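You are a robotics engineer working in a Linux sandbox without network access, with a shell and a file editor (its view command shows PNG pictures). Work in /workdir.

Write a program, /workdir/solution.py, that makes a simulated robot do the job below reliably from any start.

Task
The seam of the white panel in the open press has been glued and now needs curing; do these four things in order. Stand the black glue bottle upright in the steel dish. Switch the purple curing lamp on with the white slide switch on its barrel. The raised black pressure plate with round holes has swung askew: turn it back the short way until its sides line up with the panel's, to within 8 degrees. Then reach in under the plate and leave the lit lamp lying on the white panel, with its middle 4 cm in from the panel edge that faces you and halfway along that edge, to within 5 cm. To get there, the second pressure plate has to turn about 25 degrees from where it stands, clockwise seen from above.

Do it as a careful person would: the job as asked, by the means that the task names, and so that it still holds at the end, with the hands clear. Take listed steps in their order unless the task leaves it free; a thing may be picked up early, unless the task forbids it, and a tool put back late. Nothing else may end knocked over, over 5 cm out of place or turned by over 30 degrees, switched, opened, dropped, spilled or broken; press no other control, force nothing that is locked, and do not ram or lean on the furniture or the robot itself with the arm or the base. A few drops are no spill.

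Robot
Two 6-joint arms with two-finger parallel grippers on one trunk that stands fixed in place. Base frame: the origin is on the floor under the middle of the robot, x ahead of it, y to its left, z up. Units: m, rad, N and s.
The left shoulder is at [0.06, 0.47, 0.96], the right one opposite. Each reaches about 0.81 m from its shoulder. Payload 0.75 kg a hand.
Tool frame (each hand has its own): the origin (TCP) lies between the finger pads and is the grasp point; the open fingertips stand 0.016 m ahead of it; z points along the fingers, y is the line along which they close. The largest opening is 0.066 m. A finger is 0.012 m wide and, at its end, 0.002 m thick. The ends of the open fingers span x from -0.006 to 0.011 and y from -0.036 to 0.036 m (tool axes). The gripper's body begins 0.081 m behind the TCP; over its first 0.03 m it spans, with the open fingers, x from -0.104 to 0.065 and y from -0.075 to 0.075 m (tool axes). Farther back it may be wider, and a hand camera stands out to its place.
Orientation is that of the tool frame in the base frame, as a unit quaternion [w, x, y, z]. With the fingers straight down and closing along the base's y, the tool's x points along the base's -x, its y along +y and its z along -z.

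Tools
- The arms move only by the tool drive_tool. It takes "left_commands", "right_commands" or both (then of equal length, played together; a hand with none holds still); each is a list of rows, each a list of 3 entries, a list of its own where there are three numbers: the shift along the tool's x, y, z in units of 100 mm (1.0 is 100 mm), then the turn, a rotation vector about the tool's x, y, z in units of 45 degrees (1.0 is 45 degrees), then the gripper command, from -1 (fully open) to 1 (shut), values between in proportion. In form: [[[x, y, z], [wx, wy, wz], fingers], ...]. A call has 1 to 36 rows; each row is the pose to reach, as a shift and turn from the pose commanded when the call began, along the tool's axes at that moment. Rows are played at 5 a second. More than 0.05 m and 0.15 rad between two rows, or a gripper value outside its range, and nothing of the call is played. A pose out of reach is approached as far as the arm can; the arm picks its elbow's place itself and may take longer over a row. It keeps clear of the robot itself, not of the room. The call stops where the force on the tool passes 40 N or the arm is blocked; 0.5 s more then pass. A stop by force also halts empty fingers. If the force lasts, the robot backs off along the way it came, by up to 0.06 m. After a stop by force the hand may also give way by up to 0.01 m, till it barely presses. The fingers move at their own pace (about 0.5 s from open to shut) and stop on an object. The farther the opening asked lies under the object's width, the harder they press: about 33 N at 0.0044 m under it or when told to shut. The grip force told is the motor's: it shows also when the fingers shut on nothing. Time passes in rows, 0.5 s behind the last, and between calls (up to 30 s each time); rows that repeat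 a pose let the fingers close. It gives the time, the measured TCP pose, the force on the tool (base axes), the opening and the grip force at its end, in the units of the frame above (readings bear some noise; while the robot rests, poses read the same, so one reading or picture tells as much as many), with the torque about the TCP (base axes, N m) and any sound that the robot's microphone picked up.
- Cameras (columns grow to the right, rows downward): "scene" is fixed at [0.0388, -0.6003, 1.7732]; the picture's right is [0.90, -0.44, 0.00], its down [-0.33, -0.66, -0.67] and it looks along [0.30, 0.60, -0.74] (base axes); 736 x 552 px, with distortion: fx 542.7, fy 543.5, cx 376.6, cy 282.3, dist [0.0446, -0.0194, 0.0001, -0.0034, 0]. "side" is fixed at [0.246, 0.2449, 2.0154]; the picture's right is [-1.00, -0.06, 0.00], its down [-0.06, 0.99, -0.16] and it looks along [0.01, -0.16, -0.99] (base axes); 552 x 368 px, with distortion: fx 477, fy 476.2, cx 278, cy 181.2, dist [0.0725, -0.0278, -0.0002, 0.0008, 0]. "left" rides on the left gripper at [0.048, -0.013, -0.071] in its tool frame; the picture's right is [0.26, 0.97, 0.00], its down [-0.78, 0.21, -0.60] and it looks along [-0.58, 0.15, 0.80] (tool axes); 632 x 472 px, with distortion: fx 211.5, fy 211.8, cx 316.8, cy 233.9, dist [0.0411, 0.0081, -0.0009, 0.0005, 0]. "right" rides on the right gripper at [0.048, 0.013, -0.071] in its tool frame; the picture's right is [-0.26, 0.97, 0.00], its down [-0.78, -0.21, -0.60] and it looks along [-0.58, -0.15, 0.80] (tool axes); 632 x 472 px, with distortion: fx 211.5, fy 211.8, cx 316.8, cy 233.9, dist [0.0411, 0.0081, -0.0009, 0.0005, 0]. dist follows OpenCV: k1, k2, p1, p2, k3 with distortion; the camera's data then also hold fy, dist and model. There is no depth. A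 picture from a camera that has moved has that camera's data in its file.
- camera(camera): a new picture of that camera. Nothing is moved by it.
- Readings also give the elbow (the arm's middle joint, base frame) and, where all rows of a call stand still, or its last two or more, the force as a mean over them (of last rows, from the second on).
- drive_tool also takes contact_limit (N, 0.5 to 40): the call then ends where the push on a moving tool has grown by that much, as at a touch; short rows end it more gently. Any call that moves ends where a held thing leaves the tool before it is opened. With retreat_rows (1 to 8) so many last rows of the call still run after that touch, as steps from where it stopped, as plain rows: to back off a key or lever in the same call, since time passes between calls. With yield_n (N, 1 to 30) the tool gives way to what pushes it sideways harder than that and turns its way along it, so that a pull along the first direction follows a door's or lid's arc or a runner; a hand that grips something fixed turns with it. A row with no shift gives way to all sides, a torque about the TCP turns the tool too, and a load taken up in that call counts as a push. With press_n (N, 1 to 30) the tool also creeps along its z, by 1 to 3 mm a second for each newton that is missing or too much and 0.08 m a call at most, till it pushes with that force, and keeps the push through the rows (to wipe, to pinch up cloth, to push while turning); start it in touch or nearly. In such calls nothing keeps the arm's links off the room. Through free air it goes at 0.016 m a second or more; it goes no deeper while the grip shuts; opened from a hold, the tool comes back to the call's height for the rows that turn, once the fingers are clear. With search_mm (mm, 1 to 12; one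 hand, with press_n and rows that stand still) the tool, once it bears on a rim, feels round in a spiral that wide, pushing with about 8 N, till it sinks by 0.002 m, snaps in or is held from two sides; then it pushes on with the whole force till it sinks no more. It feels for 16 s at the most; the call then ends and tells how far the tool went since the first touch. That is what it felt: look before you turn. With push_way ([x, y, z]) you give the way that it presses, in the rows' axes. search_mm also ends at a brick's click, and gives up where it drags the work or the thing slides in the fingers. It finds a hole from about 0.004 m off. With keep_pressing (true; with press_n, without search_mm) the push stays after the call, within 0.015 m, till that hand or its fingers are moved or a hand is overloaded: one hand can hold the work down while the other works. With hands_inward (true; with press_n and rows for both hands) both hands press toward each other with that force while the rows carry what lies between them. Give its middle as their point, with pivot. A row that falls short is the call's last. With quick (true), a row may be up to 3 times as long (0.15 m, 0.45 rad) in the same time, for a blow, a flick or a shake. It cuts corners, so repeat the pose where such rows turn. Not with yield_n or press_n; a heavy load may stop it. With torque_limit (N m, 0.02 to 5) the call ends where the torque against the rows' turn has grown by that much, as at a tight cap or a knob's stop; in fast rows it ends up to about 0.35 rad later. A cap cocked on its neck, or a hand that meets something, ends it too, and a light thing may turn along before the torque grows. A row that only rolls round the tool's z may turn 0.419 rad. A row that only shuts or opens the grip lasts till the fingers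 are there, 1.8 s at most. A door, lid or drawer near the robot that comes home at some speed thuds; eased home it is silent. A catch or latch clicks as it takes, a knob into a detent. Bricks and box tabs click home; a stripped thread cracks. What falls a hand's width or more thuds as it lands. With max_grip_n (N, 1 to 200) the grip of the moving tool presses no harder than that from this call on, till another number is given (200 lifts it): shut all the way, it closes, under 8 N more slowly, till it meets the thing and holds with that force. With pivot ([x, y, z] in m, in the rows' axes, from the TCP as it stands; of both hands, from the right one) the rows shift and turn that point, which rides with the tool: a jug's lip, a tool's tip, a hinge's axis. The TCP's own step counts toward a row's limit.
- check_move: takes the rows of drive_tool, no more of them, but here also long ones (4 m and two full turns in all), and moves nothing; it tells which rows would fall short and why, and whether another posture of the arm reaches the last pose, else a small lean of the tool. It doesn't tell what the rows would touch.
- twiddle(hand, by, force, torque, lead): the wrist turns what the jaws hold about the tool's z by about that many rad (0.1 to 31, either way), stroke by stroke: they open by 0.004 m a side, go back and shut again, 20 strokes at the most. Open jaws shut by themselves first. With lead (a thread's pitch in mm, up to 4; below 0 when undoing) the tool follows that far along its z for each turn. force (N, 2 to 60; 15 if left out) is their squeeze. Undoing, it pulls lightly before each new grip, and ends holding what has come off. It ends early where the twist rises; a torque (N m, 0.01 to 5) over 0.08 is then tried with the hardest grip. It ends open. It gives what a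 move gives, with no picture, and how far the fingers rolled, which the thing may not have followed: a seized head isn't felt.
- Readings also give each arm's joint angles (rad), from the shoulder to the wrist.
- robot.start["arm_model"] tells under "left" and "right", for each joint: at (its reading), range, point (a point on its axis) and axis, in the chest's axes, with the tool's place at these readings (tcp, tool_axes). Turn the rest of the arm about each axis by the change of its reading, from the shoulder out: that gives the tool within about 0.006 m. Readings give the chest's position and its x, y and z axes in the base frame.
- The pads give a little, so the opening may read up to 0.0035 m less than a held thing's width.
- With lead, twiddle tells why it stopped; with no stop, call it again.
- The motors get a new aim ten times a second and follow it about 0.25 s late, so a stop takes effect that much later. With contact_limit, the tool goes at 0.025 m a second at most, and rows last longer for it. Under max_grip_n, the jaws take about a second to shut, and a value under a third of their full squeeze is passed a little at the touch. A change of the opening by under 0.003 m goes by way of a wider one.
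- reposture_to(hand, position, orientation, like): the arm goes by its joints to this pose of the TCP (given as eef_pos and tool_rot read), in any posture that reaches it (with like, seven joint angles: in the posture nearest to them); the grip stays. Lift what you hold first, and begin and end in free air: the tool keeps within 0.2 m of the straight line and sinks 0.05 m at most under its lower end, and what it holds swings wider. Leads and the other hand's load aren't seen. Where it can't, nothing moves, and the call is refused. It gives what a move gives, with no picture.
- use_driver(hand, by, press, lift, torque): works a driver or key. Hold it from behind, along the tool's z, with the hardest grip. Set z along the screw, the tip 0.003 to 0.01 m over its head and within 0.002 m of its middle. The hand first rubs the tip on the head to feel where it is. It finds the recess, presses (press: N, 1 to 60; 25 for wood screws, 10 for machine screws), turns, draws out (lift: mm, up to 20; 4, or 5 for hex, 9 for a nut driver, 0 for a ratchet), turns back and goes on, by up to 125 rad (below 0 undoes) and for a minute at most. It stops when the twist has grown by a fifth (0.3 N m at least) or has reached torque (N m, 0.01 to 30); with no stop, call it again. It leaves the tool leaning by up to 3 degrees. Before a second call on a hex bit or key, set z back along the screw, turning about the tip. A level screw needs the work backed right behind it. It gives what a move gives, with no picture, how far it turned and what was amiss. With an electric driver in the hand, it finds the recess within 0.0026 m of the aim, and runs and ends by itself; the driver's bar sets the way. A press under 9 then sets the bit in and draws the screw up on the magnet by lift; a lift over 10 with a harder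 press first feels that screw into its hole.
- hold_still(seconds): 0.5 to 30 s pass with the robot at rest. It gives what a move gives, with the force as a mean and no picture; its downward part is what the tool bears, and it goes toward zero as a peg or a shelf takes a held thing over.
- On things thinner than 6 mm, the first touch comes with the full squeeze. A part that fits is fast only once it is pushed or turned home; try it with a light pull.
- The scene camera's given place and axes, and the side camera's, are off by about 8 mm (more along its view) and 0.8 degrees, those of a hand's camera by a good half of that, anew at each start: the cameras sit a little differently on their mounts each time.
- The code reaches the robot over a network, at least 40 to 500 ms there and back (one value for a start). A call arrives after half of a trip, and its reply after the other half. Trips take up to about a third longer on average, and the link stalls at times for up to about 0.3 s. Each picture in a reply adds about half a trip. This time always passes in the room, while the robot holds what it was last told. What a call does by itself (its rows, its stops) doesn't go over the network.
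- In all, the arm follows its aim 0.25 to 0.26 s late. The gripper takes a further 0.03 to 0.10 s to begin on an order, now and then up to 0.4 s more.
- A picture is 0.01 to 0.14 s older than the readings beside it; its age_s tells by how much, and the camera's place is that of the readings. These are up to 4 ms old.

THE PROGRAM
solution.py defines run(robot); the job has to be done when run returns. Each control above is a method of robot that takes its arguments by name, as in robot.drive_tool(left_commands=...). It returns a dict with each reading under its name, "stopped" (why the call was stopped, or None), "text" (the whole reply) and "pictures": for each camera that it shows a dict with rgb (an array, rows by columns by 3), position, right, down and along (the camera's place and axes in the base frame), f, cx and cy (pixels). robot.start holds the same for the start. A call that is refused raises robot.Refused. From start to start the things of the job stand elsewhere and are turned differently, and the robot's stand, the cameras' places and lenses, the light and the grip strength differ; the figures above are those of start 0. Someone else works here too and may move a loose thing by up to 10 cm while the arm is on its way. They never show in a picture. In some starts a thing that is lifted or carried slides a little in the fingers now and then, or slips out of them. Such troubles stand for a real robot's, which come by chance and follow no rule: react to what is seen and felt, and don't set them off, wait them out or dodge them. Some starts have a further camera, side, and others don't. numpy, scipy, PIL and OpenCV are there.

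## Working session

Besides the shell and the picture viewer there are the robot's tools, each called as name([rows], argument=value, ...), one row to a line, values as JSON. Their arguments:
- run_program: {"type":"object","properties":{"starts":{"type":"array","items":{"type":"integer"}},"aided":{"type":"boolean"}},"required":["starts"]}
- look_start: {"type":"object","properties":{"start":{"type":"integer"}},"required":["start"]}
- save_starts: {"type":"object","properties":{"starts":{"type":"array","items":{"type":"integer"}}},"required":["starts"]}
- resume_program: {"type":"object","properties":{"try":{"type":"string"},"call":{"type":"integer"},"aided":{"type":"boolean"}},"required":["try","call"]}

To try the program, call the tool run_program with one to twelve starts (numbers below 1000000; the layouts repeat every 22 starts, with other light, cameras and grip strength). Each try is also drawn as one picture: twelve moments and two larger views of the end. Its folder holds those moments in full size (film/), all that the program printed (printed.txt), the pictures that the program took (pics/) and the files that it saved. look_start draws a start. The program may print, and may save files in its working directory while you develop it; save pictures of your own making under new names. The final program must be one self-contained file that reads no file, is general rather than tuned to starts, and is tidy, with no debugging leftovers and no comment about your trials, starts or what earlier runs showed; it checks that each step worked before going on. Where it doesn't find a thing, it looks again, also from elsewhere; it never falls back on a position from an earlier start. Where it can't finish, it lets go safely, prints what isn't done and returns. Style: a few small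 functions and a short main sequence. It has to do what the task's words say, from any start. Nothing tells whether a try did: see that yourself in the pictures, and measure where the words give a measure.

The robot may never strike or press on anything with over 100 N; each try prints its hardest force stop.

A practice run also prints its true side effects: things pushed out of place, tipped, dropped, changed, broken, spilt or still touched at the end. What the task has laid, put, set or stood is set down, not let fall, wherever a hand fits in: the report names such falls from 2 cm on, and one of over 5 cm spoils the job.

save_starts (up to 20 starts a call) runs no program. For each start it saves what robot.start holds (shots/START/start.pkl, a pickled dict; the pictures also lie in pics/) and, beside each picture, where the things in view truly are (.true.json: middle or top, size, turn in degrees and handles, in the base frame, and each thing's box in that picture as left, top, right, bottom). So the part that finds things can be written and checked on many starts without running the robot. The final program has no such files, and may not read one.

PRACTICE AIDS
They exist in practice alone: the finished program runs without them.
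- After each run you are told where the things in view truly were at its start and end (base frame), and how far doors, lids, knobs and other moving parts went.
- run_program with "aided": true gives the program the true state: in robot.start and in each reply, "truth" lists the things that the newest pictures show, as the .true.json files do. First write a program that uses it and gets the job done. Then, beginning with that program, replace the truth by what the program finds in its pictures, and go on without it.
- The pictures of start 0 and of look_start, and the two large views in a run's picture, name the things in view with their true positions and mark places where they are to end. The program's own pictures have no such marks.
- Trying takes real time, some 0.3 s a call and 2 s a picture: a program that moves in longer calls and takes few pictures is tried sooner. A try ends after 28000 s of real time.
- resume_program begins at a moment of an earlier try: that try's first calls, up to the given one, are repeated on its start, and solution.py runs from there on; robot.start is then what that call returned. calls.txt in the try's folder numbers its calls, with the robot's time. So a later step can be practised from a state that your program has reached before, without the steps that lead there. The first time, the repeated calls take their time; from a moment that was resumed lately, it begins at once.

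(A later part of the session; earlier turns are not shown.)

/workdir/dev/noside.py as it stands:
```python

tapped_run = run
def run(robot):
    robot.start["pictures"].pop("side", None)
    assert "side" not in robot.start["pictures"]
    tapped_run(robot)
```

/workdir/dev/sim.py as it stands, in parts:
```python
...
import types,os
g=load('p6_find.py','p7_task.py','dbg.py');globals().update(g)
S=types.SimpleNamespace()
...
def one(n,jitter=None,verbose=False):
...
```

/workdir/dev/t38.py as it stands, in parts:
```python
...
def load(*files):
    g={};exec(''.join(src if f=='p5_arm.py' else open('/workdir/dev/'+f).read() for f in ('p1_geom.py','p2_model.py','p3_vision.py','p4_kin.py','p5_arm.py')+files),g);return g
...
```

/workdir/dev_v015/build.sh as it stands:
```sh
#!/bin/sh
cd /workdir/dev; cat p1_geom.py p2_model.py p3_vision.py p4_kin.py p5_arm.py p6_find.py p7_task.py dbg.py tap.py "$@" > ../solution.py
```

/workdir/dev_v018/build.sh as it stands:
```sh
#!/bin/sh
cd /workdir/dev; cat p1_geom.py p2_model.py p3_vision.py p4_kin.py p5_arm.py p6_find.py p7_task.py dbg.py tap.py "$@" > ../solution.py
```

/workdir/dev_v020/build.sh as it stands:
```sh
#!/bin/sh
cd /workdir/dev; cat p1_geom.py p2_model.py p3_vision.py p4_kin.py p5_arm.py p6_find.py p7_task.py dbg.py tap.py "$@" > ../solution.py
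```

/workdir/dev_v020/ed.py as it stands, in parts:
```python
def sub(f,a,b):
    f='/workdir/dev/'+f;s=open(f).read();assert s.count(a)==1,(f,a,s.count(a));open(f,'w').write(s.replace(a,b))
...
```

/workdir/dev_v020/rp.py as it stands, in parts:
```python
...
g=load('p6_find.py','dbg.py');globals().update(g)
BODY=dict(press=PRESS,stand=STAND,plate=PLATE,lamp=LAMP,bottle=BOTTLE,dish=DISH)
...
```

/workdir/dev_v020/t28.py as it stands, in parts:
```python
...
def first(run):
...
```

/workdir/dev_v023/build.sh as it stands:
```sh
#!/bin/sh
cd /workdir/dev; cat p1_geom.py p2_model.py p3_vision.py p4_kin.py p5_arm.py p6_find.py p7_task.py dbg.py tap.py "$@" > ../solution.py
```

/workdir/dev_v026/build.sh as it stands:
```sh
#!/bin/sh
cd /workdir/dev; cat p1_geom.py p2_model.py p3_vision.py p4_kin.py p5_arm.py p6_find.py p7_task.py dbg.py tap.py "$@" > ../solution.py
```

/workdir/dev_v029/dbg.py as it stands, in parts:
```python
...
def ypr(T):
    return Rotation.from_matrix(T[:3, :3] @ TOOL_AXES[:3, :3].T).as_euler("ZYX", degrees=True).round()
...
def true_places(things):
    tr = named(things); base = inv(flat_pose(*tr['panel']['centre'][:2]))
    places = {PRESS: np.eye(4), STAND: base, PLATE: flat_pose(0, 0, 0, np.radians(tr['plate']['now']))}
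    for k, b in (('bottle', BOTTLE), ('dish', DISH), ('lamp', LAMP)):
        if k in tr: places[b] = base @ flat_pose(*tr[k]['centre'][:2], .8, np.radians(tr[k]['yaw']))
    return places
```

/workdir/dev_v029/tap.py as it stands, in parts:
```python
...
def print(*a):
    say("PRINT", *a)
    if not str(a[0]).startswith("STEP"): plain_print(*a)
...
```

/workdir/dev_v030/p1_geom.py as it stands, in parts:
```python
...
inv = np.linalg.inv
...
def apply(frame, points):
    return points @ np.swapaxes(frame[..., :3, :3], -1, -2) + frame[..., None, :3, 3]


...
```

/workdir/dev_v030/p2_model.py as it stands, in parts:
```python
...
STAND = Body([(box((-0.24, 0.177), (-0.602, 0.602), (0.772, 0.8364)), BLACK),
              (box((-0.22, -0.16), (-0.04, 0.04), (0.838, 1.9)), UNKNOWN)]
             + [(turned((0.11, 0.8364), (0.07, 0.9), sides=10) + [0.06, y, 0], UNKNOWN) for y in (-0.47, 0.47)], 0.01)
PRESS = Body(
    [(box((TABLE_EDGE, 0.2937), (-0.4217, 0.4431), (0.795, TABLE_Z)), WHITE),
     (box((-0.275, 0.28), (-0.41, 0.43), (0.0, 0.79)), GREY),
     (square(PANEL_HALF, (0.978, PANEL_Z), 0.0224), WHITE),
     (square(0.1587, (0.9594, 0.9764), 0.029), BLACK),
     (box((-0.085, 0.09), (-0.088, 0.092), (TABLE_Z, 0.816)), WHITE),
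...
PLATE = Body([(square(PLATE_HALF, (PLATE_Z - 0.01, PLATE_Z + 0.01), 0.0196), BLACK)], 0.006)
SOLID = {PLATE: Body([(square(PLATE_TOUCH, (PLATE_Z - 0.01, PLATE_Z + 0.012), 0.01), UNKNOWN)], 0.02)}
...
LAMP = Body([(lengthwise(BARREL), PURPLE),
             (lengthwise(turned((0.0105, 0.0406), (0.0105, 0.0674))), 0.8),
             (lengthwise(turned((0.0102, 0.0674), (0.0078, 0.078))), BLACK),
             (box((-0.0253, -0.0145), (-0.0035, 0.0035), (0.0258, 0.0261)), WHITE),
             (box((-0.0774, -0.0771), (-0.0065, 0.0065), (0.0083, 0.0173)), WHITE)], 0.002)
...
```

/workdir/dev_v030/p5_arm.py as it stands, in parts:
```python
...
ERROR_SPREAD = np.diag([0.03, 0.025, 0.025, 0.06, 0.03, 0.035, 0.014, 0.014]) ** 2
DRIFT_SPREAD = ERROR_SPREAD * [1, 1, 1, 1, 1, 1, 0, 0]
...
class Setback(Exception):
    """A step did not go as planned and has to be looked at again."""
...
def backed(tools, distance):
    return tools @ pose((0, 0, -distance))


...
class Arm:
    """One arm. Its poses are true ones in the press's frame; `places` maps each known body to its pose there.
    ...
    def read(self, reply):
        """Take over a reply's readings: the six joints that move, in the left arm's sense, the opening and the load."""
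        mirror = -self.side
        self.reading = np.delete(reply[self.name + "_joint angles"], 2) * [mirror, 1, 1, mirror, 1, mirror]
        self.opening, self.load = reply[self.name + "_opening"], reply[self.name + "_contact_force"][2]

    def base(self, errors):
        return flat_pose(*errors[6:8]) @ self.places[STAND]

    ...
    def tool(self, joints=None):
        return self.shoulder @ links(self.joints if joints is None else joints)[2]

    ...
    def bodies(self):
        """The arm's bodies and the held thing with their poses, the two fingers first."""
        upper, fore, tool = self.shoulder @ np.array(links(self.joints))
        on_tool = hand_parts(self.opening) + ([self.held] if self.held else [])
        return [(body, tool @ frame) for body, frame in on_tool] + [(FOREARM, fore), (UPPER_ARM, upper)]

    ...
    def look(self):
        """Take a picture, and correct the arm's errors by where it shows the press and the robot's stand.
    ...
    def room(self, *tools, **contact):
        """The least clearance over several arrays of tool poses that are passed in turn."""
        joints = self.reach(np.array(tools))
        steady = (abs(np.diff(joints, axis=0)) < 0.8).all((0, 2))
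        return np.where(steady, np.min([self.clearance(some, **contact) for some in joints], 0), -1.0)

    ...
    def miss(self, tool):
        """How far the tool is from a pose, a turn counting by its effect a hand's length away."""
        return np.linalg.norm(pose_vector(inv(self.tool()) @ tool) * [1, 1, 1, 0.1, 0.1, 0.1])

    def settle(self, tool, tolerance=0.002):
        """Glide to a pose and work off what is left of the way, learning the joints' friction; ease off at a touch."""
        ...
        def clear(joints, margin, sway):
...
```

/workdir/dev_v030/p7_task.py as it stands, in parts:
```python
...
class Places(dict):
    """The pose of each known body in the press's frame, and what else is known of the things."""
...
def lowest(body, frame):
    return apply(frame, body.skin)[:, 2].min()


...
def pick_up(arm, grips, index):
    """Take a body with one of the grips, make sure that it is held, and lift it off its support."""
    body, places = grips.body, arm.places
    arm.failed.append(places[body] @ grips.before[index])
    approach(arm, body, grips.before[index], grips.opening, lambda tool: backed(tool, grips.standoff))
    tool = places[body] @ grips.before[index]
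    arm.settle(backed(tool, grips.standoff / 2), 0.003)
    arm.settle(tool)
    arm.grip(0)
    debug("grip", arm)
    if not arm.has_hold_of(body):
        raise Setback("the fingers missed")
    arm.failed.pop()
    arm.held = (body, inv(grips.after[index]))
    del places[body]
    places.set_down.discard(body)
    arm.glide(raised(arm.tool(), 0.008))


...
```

```bash
cd /workdir/dev && export OMP_NUM_THREADS=1 OPENBLAS_NUM_THREADS=1 && cat > t55.py <<'E'
# replay with the believed and the true base place; clearance at the moves around a stop
from rl import *
def go(run,true,t0,t1):
    st,L=pickle.load(open(f'/workdir/runs/{run}/log.pkl','rb'))
    rb=types.SimpleNamespace(start=st);first=[e for e in L if e[0]=='view'][0]
    places=Places();arms={n:Arm(rb,n,places) for n in('left','right')}
    arms['left'].other,arms['right'].other=arms['right'],arms['left']
    T=true_places(st['truth'])[STAND];S0=T if true else first[4]['stand'];places[STAND]=S0
    if true:
        for a in arms.values(): a.spread=np.minimum(ERROR_SPREAD,np.diag(np.r_[np.ones(6),.001,.001])**2)
    g['debug']=lambda *a:0;out=[]
    for e in L:
        if e[0]=='drive_tool':
            a=arms['left' if 'left_commands' in e[1] else 'right'];q=a.reading;t=a.tool();a.read(e[2])
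            a.spread=a.spread+.02*min(max(np.linalg.norm((a.tool()-t)[:3,3]),.3*abs(a.reading-q).max()),1)*DRIFT_SPREAD
            if t0<=e[2]['t']<=t1:
                best=[]
                for (b,f),nm in zip(a.bodies(),'f1 f2 palm lens fore upper'.split()):
                    P=apply(f,b.skin)
                    for B,F,N in((PRESS,np.eye(4),'press'),(STAND,places[STAND],'stand'),(SOLID[PLATE],places[PLATE],'plate')):
                        Q=apply(inv(F),P)
                        for k,pl in enumerate(B.planes):
                            d=(pl[:,:3]@Q.T+pl[:,3:]).max(0);best.append((round(d.min()*1000),nm,N,k,P[d.argmin()].round(3).tolist()))
                print('  t',e[2]['t'],a.tool()[:3,3].round(4),ypr(a.tool()),sorted(best)[:2])
            if e[2]['t']>t1: break
        elif e[0]=='camera': rb.camera=lambda camera,r=e[2]:r
        elif e[0]=='view':
            a=arms[e[1]];places.clear();places.update({BODY[k]:f for k,f in e[4].items()});places[STAND]=S0
            a.held=e[5] and (BODY[e[5][0]],inv(e[6])@e[5][1]);a.look()
            out.append(e[1][0]+str(np.round(1000*(a.base(a.errors)-T)[:2,3]).astype(int)))
    print(run,'true base' if true else 'own base',' '.join(out))
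if __name__=='__main__':
    for true in (0,1): go(sys.argv[1],true,float(sys.argv[2]),float(sys.argv[3]))
E
(python t55.py 035_start38 125 131 > s1.txt 2>&1 & python t55.py 035_start40 276 281 > s2.txt 2>&1; wait); cat s1.txt s2.txt; python rp.py 035_start59 22 23 24 26
```

```text
  t 125.2 [-0.1939 -0.1312  0.8969] [70. 47. 87.] [(13, 'f1', 'press', 3, [-0.172, -0.124, 0.971]), (22, 'palm', 'press', 3, [-0.168, -0.15, 0.998])]
  t 130.2 [-0.1955 -0.1207  0.8806] [ 69.  46. 112.] [(3, 'f1', 'press', 3, [-0.157, -0.146, 0.96]), (4, 'palm', 'press', 3, [-0.153, -0.152, 0.98])]
035_start38 own base l[ 0 -2] r[  0 -11] l[ 0 -3] l[ 0 -4] l[ 0 -3] l[ 0 -3] l[ 0 -3] l[ 0 -3] l[ 0 -3] r[-1 -4] l[ 0 -3] l[ 0 -3] r[-1 -3]
  t 125.2 [-0.1927 -0.1301  0.8971] [70. 47. 87.] [(12, 'f1', 'press', 3, [-0.171, -0.123, 0.972]), (22, 'palm', 'press', 3, [-0.168, -0.149, 0.999])]
  t 130.2 [-0.1942 -0.1197  0.8807] [ 68.  46. 112.] [(2, 'f1', 'press', 3, [-0.156, -0.145, 0.96]), (4, 'palm', 'press', 3, [-0.153, -0.151, 0.98])]
035_start38 true base l[0 0] r[0 0] l[0 0] l[ 0 -1] l[ 0 -1] l[ 0 -1] l[ 0 -1] l[ 0 -1] l[ 0 -1] r[ 0 -1] l[ 0 -1] l[ 0 -1] r[ 0 -1]
  t 276.1 [-0.1701 -0.1724  0.8609] [112.  62.   0.] [(2, 'palm', 'press', 3, [-0.157, -0.143, 0.973]), (8, 'lens', 'press', 9, [-0.106, -0.256, 0.914])]
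  t 278.0 [-0.172  -0.1637  0.846 ] [110.  62.  -2.] [(3, 'palm', 'press', 3, [-0.111, -0.161, 0.957]), (6, 'lens', 'press', 9, [-0.109, -0.249, 0.9])]
  t 279.0 [-0.1718 -0.1636  0.8468] [110.  62.  -2.] [(2, 'palm', 'press', 3, [-0.11, -0.161, 0.957]), (6, 'lens', 'press', 9, [-0.109, -0.249, 0.9])]
  t 280.6 [-0.1741 -0.1566  0.8332] [108.  64.  -7.] [(9, 'palm', 'press', 3, [-0.158, -0.155, 0.982]), (14, 'f1', 'press', 0, [-0.195, -0.166, 0.814])]
035_start40 own base l[ 0 -1] r[ 0 11] l[ 0 -4] l[ 0 -2] l[ 0 -2] l[ 0 -2] l[ 0 -2] l[ 0 -2] l[ 0 -1] r[0 6] r[0 5] r[0 5] l[ 0 -1] l[ 0 -1] r[0 2] r[0 2] r[0 3] r[0 3] l[ 0 -1] l[ 0 -1] l[0 0] r[0 4] r[0 4] r[0 4]
  t 276.1 [-0.1701 -0.1739  0.8609] [112.  62.   0.] [(3, 'palm', 'press', 3, [-0.157, -0.144, 0.973]), (7, 'lens', 'press', 9, [-0.105, -0.258, 0.914])]
  t 278.0 [-0.1728 -0.165   0.8457] [110.  62.  -2.] [(3, 'palm', 'press', 3, [-0.112, -0.162, 0.956]), (6, 'lens', 'press', 9, [-0.11, -0.249, 0.899])]
  t 279.0 [-0.1726 -0.1648  0.8464] [110.  62.  -2.] [(3, 'palm', 'press', 3, [-0.106, -0.161, 0.957]), (5, 'lens', 'press', 9, [-0.11, -0.25, 0.9])]
  t 280.6 [-0.1749 -0.1579  0.8329] [108.  64.  -7.] [(11, 'palm', 'press', 3, [-0.164, -0.146, 0.987]), (14, 'f1', 'press', 0, [-0.196, -0.168, 0.814])]
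035_start40 true base l[0 0] r[0 0] l[ 0 -1] l[ 0 -1] l[0 0] l[0 0] l[0 0] l[ 0 -1] l[ 0 -1] r[0 1] r[0 1] r[0 1] l[ 0 -1] l[ 0 -1] r[0 1] r[0 1] r[-1  1] r[-1  1] l[ 0 -1] l[ 0 -1] l[ 0 -1] r[-1  1] r[-1  1] r[-1  1]
```

View /workdir/m0.png

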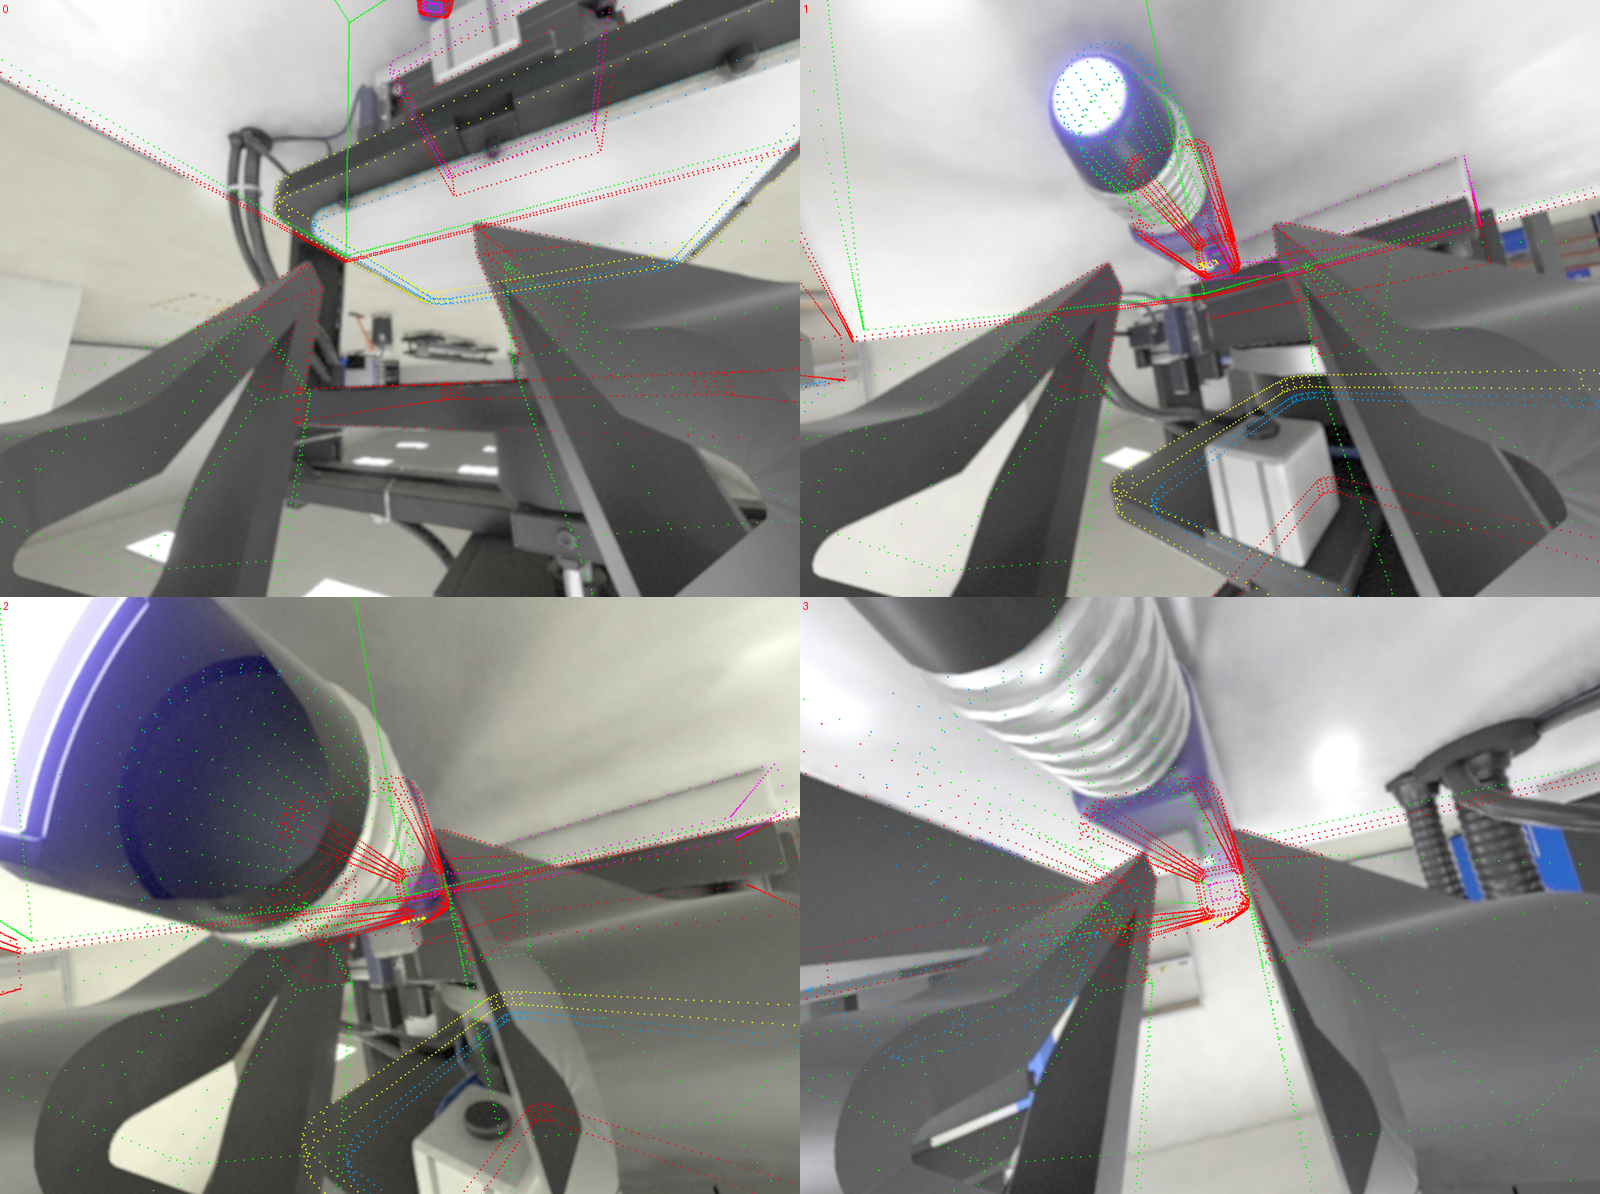

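```bash
cd /workdir && python - <<'E'
import glob,re,collections
rows=[]
for f in sorted(glob.glob('runs/0[123]*_start*/say.txt')):
    r=f.split('/')[1]
    if int(r[:3])<17: continue
    L=open(f).read().split('\n');P=[i for i,l in enumerate(L) if l.startswith('plan ')]+[len(L)]
    for a,b in zip(P,P[1:]):
        seg=L[a:b];w=seg[0].split();z=float(re.findall(r'\[([^\]]*)\]',seg[0])[0].split()[2])
        end=[i for i,l in enumerate(seg) if l.startswith(('grip','PRINT Setback','down','push'))]
        if not end: continue
        e=seg[end[0]];st=[l for l in seg[:end[0]] if l.startswith('settle')]
        if e.startswith(('down','push')): continue
        rows.append((r,int(w[2]),z,[(int(s.split()[1]),float(s.split()[2])) for s in st],e[:90],seg[0][5:60]))
print(len(rows),'picks')
print('first settle miss >3.2:');[print(' ',x[0],x[1],x[3],x[4][:70]) for x in rows if x[3] and x[3][0][1]>3.2]
print('touches:');[print(' ',x[0],x[5],x[3],x[4][15:]) for x in rows if 'force' in x[4] or 'met some' in x[4] or 'arm was stopped' in x[4]]
print(collections.Counter(min(max(x[1],-4),20)//4*4 for x in rows if x[2]<.84))
E
cat dev/sim2.py; cat dev/sim3.py | head -30
```

```text
363 picks
first settle miss >3.2:
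  035_start40 4 [(0, 6.9)] PRINT Setback: the right arm was stopped: stopped in row 4 (right hand
touches:
  022_start48 right 9 [-0.15  -0.203  0.82 ] [-92.  90.   0.] to [-0. [(1, 2.5), (4, 1.8)] the right arm was stopped: stopped in row 1 (right hand): the force on the 
  022_start50 right 12 [-0.215 -0.156  0.82 ] [79. 40.  0.] to [-0.09 [(1, 2.9)] the right arm was stopped: stopped in row 1 (right hand): the force on the 
  035_start38 right -3 [-0.14  -0.096  0.818] [ 57.  46. 180.] to [-0 [] the right arm was stopped: stopped in row 21 (right hand): the force on the
  035_start40 right 4 [-0.179 -0.153  0.822] [112.  62.  -0.] to [-0. [(0, 6.9)] the right arm was stopped: stopped in row 4 (right hand): the force on the 
Counter({12: 76, 16: 44, 20: 44, 8: 43, 4: 16, -4: 9, 0: 3})
# carries in the offline sim: length, tilt, height, nearness to the edge
from sim import *
pf=Arm.follow;C=[]
def follow(s,path,pace):
    if s.held and len(path)>10:
        F=s.tool(np.array(path))@s.held[1];C.append((s.held[0] is LAMP,F))
    elif not s.held and C and C[-1] is not None: C.append(None)
    pf(s,path,pace)
Arm.follow=follow
import io,contextlib
for n in map(int,sys.argv[1:]):
    del C[:]
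    with contextlib.redirect_stdout(io.StringIO()) as o: one(n)
    out=[];cur=[]
    for c in C+[None]:
        if c is None:
            if cur:
                F=np.vstack([f for _,f in cur]);P=F[:,:3,3]
                out.append(f"{'L' if cur[0][0] else 'B'} len{np.linalg.norm(np.diff(P,axis=0),axis=1).sum():.2f} tilt{np.degrees(np.arccos(F[:,2,2].min().clip(-1,1))):.0f} z{P[:,2].max():.2f} x{P[:,0].min():.3f}")
            cur=[]
        else: cur.append(c)
    print(n,o.getvalue().split()[1],' | '.join(out),'Setback' in o.getvalue() or '',flush=True)
from sim import *
pf=Arm.follow;C=[]
def follow(s,path,pace):
    if s.held and len(path)>10:
        F=s.tool(np.array(path))@s.held[1];C.append((s.held[0] is LAMP,F))
    elif not s.held and C and C[-1] is not None: C.append(None)
    pf(s,path,pace)
Arm.follow=follow
import io,contextlib
for n in map(int,sys.argv[1:]):
    del C[:]
    with contextlib.redirect_stdout(io.StringIO()) as o: one(n)
    out=[];cur=[]
    for c in C+[None]:
        if c is None:
            if cur:
                F=np.vstack([f for _,f in cur]);P=F[:,:3,3]
                out.append(f"{'t' if cur[0][0] else 'B'}{np.degrees(np.arccos(F[:,2,2].min().clip(-1,1))):.0f} z{P[:,2].max():.2f}")
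            cur=[]
        else: cur.append(c)
    print(' '.join(o.getvalue().split()).rstrip('| '),'   ',', '.join(out),flush=True)
```

```bash
cd /workdir/dev && export OMP_NUM_THREADS=1 OPENBLAS_NUM_THREADS=1 && python - <<'E'
from ed import *
sub('p7_task.py','''    arm.settle(backed(tool, grips.standoff / 2), 0.003)
    arm.settle(tool)
''','''    halfway = backed(tool, grips.standoff / 2)
    arm.settle(halfway, 0.003)
    if arm.miss(halfway) > 0.005:
        raise Setback("something is in the hand's way")
    arm.settle(tool)
''')
E
cat > t56.py <<'E'
# least true clearance on the way in for the chosen lamp pick, with and without a penalty on tight grips
from sim import *
import io,contextlib
pr,pu=g['pick_room'],g['pick_up'];OUT=[];K=[0]
def room2(arm,grips,frame):
    r=pr(arm,grips,frame);return r
def rc(arm,tools,_rc=g['repeat_costs']):
    return _rc(arm,tools)+K[0]*np.maximum(.012-LAST[0],0)
LAST=[0]
def room2(arm,grips,frame):
    LAST[0]=pr(arm,grips,frame);return LAST[0]
def pick(arm,grips,i):
    t=arm.places[grips.body]@grips.before[i][None];c=dict(opening=grips.opening,touching=[grips.body],floor=lowest(grips.body,arm.places[grips.body]))
    OUT.append(('L' if grips.body is LAMP else 'B')+'%d(%d)'%(1000*min(arm.room(backed(t,k*grips.standoff),**c)[0] for k in(0,.5,1)),1000*grips.costs[i]));pu(arm,grips,i)
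g.update(pick_room=room2,repeat_costs=rc,pick_up=pick)
for n in map(int,sys.argv[1:]):
    R=[]
    for k in(0,2):
        K[0]=k;del OUT[:]
        with contextlib.redirect_stdout(io.StringIO()) as o: one(n)
        R.append(' '.join(OUT)+(' SETBACK' if 'Setback' in o.getvalue() else ''))
    print(n,R[0],'' if R[0]==R[1] else '  ->  '+R[1],flush=True)
E
(python t56.py 0 1 2 3 4 5 6 7 8 9 10 > s1.txt 2>&1 &  python t56.py 11 12 13 14 15 16 17 18 19 20 21 > s2.txt 2>&1; wait); cat s1.txt s2.txt
```

```text
0 B30(4) L16(1) L14(2) 
1 B8(0) L13(2) L14(2)   ->  B14(3) L13(2) L14(2)
2 B16(3) L15(9) L9(2)   ->  B16(3) L13(6) L16(2)
3 B18(3) L19(1) L9(2)   ->  B20(3) L19(1) L16(2)
4 B30(4) L12(9) L14(2) 
5 B28(4) L5(0) L14(2)   ->  B28(4) L9(6) L14(2)
6 B10(0) L13(2) L16(2) 
7 B10(0) L21(0) L14(2) 
8 B30(8) L20(7) L9(2)   ->  B30(8) L20(7) L16(2)
9 B30(8) L15(0) L14(2)   ->  B30(8) L30(2) L16(2)
10 B27(0) L19(0) L9(2)   ->  B27(0) L19(0) L16(2)
11 B18(3) L10(2) L16(2)   ->  B18(3) L13(7) L16(2)
12 B30(4) L13(1) L14(2) 
13 B16(3) L25(1) L16(2) 
14 B27(0) L26(1) L16(2) 
15 B30(4) L13(1) L14(2) 
16 B8(0) L0(7) L16(2)   ->  B14(3) L0(7) L16(2)
17 B30(8) L10(9) L14(2)   ->  B30(8) L9(6) L16(2)
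18 B5(1) L13(7)   ->  B8(4) L16(7)
19 B27(0) L14(2) 
20 B2(0) L15(6) L14(2) 
21 B26(4) L21(1) L14(2) 
```

```bash
cd /workdir/dev && sh build.sh noside.py
```

```text
(no output)
```

run_program(starts=[40], aided=true)

```text
start 40: the program ran to its end; ended at 359 s after 195 calls; force stops 0; side effects: none; picture: runs/036_start40/film.png
truly, at the start (base frame, m): glue bottle middle [0.392, 0.061, 0.861], turned 104.0 degrees; kitting dish middle [0.304, 0.269, 0.821], turned 116.0 degrees; curing lamp switch middle [0.32, -0.148, 0.83], slid to 0.0 (shut 0.0, open 0.008); second pressure plate middle [0.504, -0.007, 1.109], turned to 25.0 degrees (shut 0.0, open 360.0); curing lamp middle [0.317, -0.141, 0.813], turned -68.0 degrees; finished cover panel middle [0.504, -0.007, 0.981], turned 0.0 degrees; second full-turn button middle [0.532, 0.469, 1.223], slid to -0.0 (shut 0.0, open 0.004); second speed switch middle [0.54, 0.554, 1.227], turned to 90.0 degrees (shut 0.0, open 90.0); second front lifting shoe middle [0.504, -0.147, 0.968], slid to -0.0 (shut 0.0, open 0.022); second back lifting shoe middle [0.504, 0.133, 0.968], slid to -0.0 (shut 0.0, open 0.022)
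truly, at the end (base frame, m): glue bottle middle [0.309, 0.264, 0.875], turned -171.0 degrees; kitting dish middle [0.304, 0.269, 0.821], turned 116.0 degrees; curing lamp switch middle [0.421, -0.006, 1.016], slid to 0.008 (shut 0.0, open 0.008); second pressure plate middle [0.504, -0.007, 1.109], turned to -2.8 degrees (shut 0.0, open 360.0); curing lamp middle [0.405, -0.007, 0.999], turned 1.0 degrees; finished cover panel middle [0.504, -0.007, 0.981], turned 0.0 degrees; lid middle [0.309, 0.264, 0.932], turned -171.0 degrees; second full-turn button middle [0.532, 0.469, 1.223], slid to -0.0 (shut 0.0, open 0.004); second speed switch middle [0.54, 0.554, 1.227], turned to 90.0 degrees (shut 0.0, open 90.0); second front lifting shoe middle [0.504, -0.147, 0.968], slid to -0.0 (shut 0.0, open 0.022); second back lifting shoe middle [0.504, 0.133, 0.968], slid to -0.0 (shut 0.0, open 0.022); second left lifting shoe middle [0.364, -0.007, 0.968], slid to -0.0 (shut 0.0, open 0.022); second press ram middle [0.502, -0.007, 1.217], slid to 0.11 (shut -0.008, open 0.11)
truly, parts that move: curing lamp switch slides from 0 (shut) to 8 (open) mm: 0 at the start, 0 to 8 on the way, 8 at the end; second pressure plate turns from 0 (shut) to 360 (open) degrees: 25 at the start, -2.8 to 25 on the way, -2.8 at the end; second full-turn button slides from 0 (shut) to 4 (open) mm: -0 at the start, -0 to -0 on the way, -0 at the end; second speed switch turns from 0 (shut) to 90 (open) degrees: 90 at the start, 90 to 90 on the way, 90 at the end; second front lifting shoe slides from 0 (shut) to 22 (open) mm: -0 at the start, -0 to -0 on the way, -0 at the end; second back lifting shoe slides from 0 (shut) to 22 (open) mm: -0 at the start, -0 to -0 on the way, -0 at the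 end; second left lifting shoe slides from 0 (shut) to 22 (open) mm: -0 at the start, -0 to -0 on the way, -0 at the end; second press ram slides from -8 (shut) to 110 (open) mm: 110 at the start, 110 to 110 on the way, 110 at the end
```

```bash
cd /workdir/dev && python final.py && cp ../solution.py ../final_037.py && mkdir -p ../dev_v037 && cp p?_*.py ../dev_v037/ && diff ../final_031.py ../final_037.py; grep -E "^(plan|settle|grip|PRINT)" ../runs/036_start40/say.txt | tail -22 | cut -c1-150
```

```text
never used {'run'}
1623 lines, longest 120
1260c1260,1263
<     arm.settle(backed(tool, grips.standoff / 2), 0.003)
---
>     halfway = backed(tool, grips.standoff / 2)
>     arm.settle(halfway, 0.003)
>     if arm.miss(halfway) > 0.005:
>         raise Setback("something is in the hand's way")
PRINT STEP switching the lamp on
plan right 18 [-0.192 -0.143  0.848] [ -7.  50. 120.] to [-0.187 -0.136  0.801] -67
settle 1 1.5 [ 2. 11.  7.  3.  2.  3.]
PRINT STEP lining the plate up with the panel
plan left 30 [-0.165  0.096  1.11 ] [-10.  10.  -0.] to [0. 0. 0.] 0
settle 3 1.0 [ 2. 15.  5.  1.  4.  5.]
PRINT STEP laying the lamp on the panel
plan right 6 [-0.18  -0.155  0.822] [112.  62.   0.] to [-0.21 -0.25  0.8 ] -80
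settle 1 2.1 [ 1. 11.  8.  3.  2.  3.]
settle 2 1.6 [ 1. 11.  8.  3.  2.  3.]
grip 0.0254
settle 1 2.8 [ 1. 14.  9.  3.  1.  3.]
plan right 12 [-0.218 -0.188  0.819] [-80.  40.  -0.] to [-0.098  0.     0.986] 0
settle 2 0.9 [ 1. 18. 11.  3.  1.  3.]
settle 1 1.0 [ 1. 18. 11.  3.  1.  3.]
grip 0.0254
settle 0 2.6 [ 1. 18. 11.  3.  1.  3.]
PRINT STEP finding the press
PRINT STEP standing the glue bottle in the dish
PRINT STEP switching the lamp on
PRINT STEP lining the plate up with the panel
PRINT STEP laying the lamp on the panel
```

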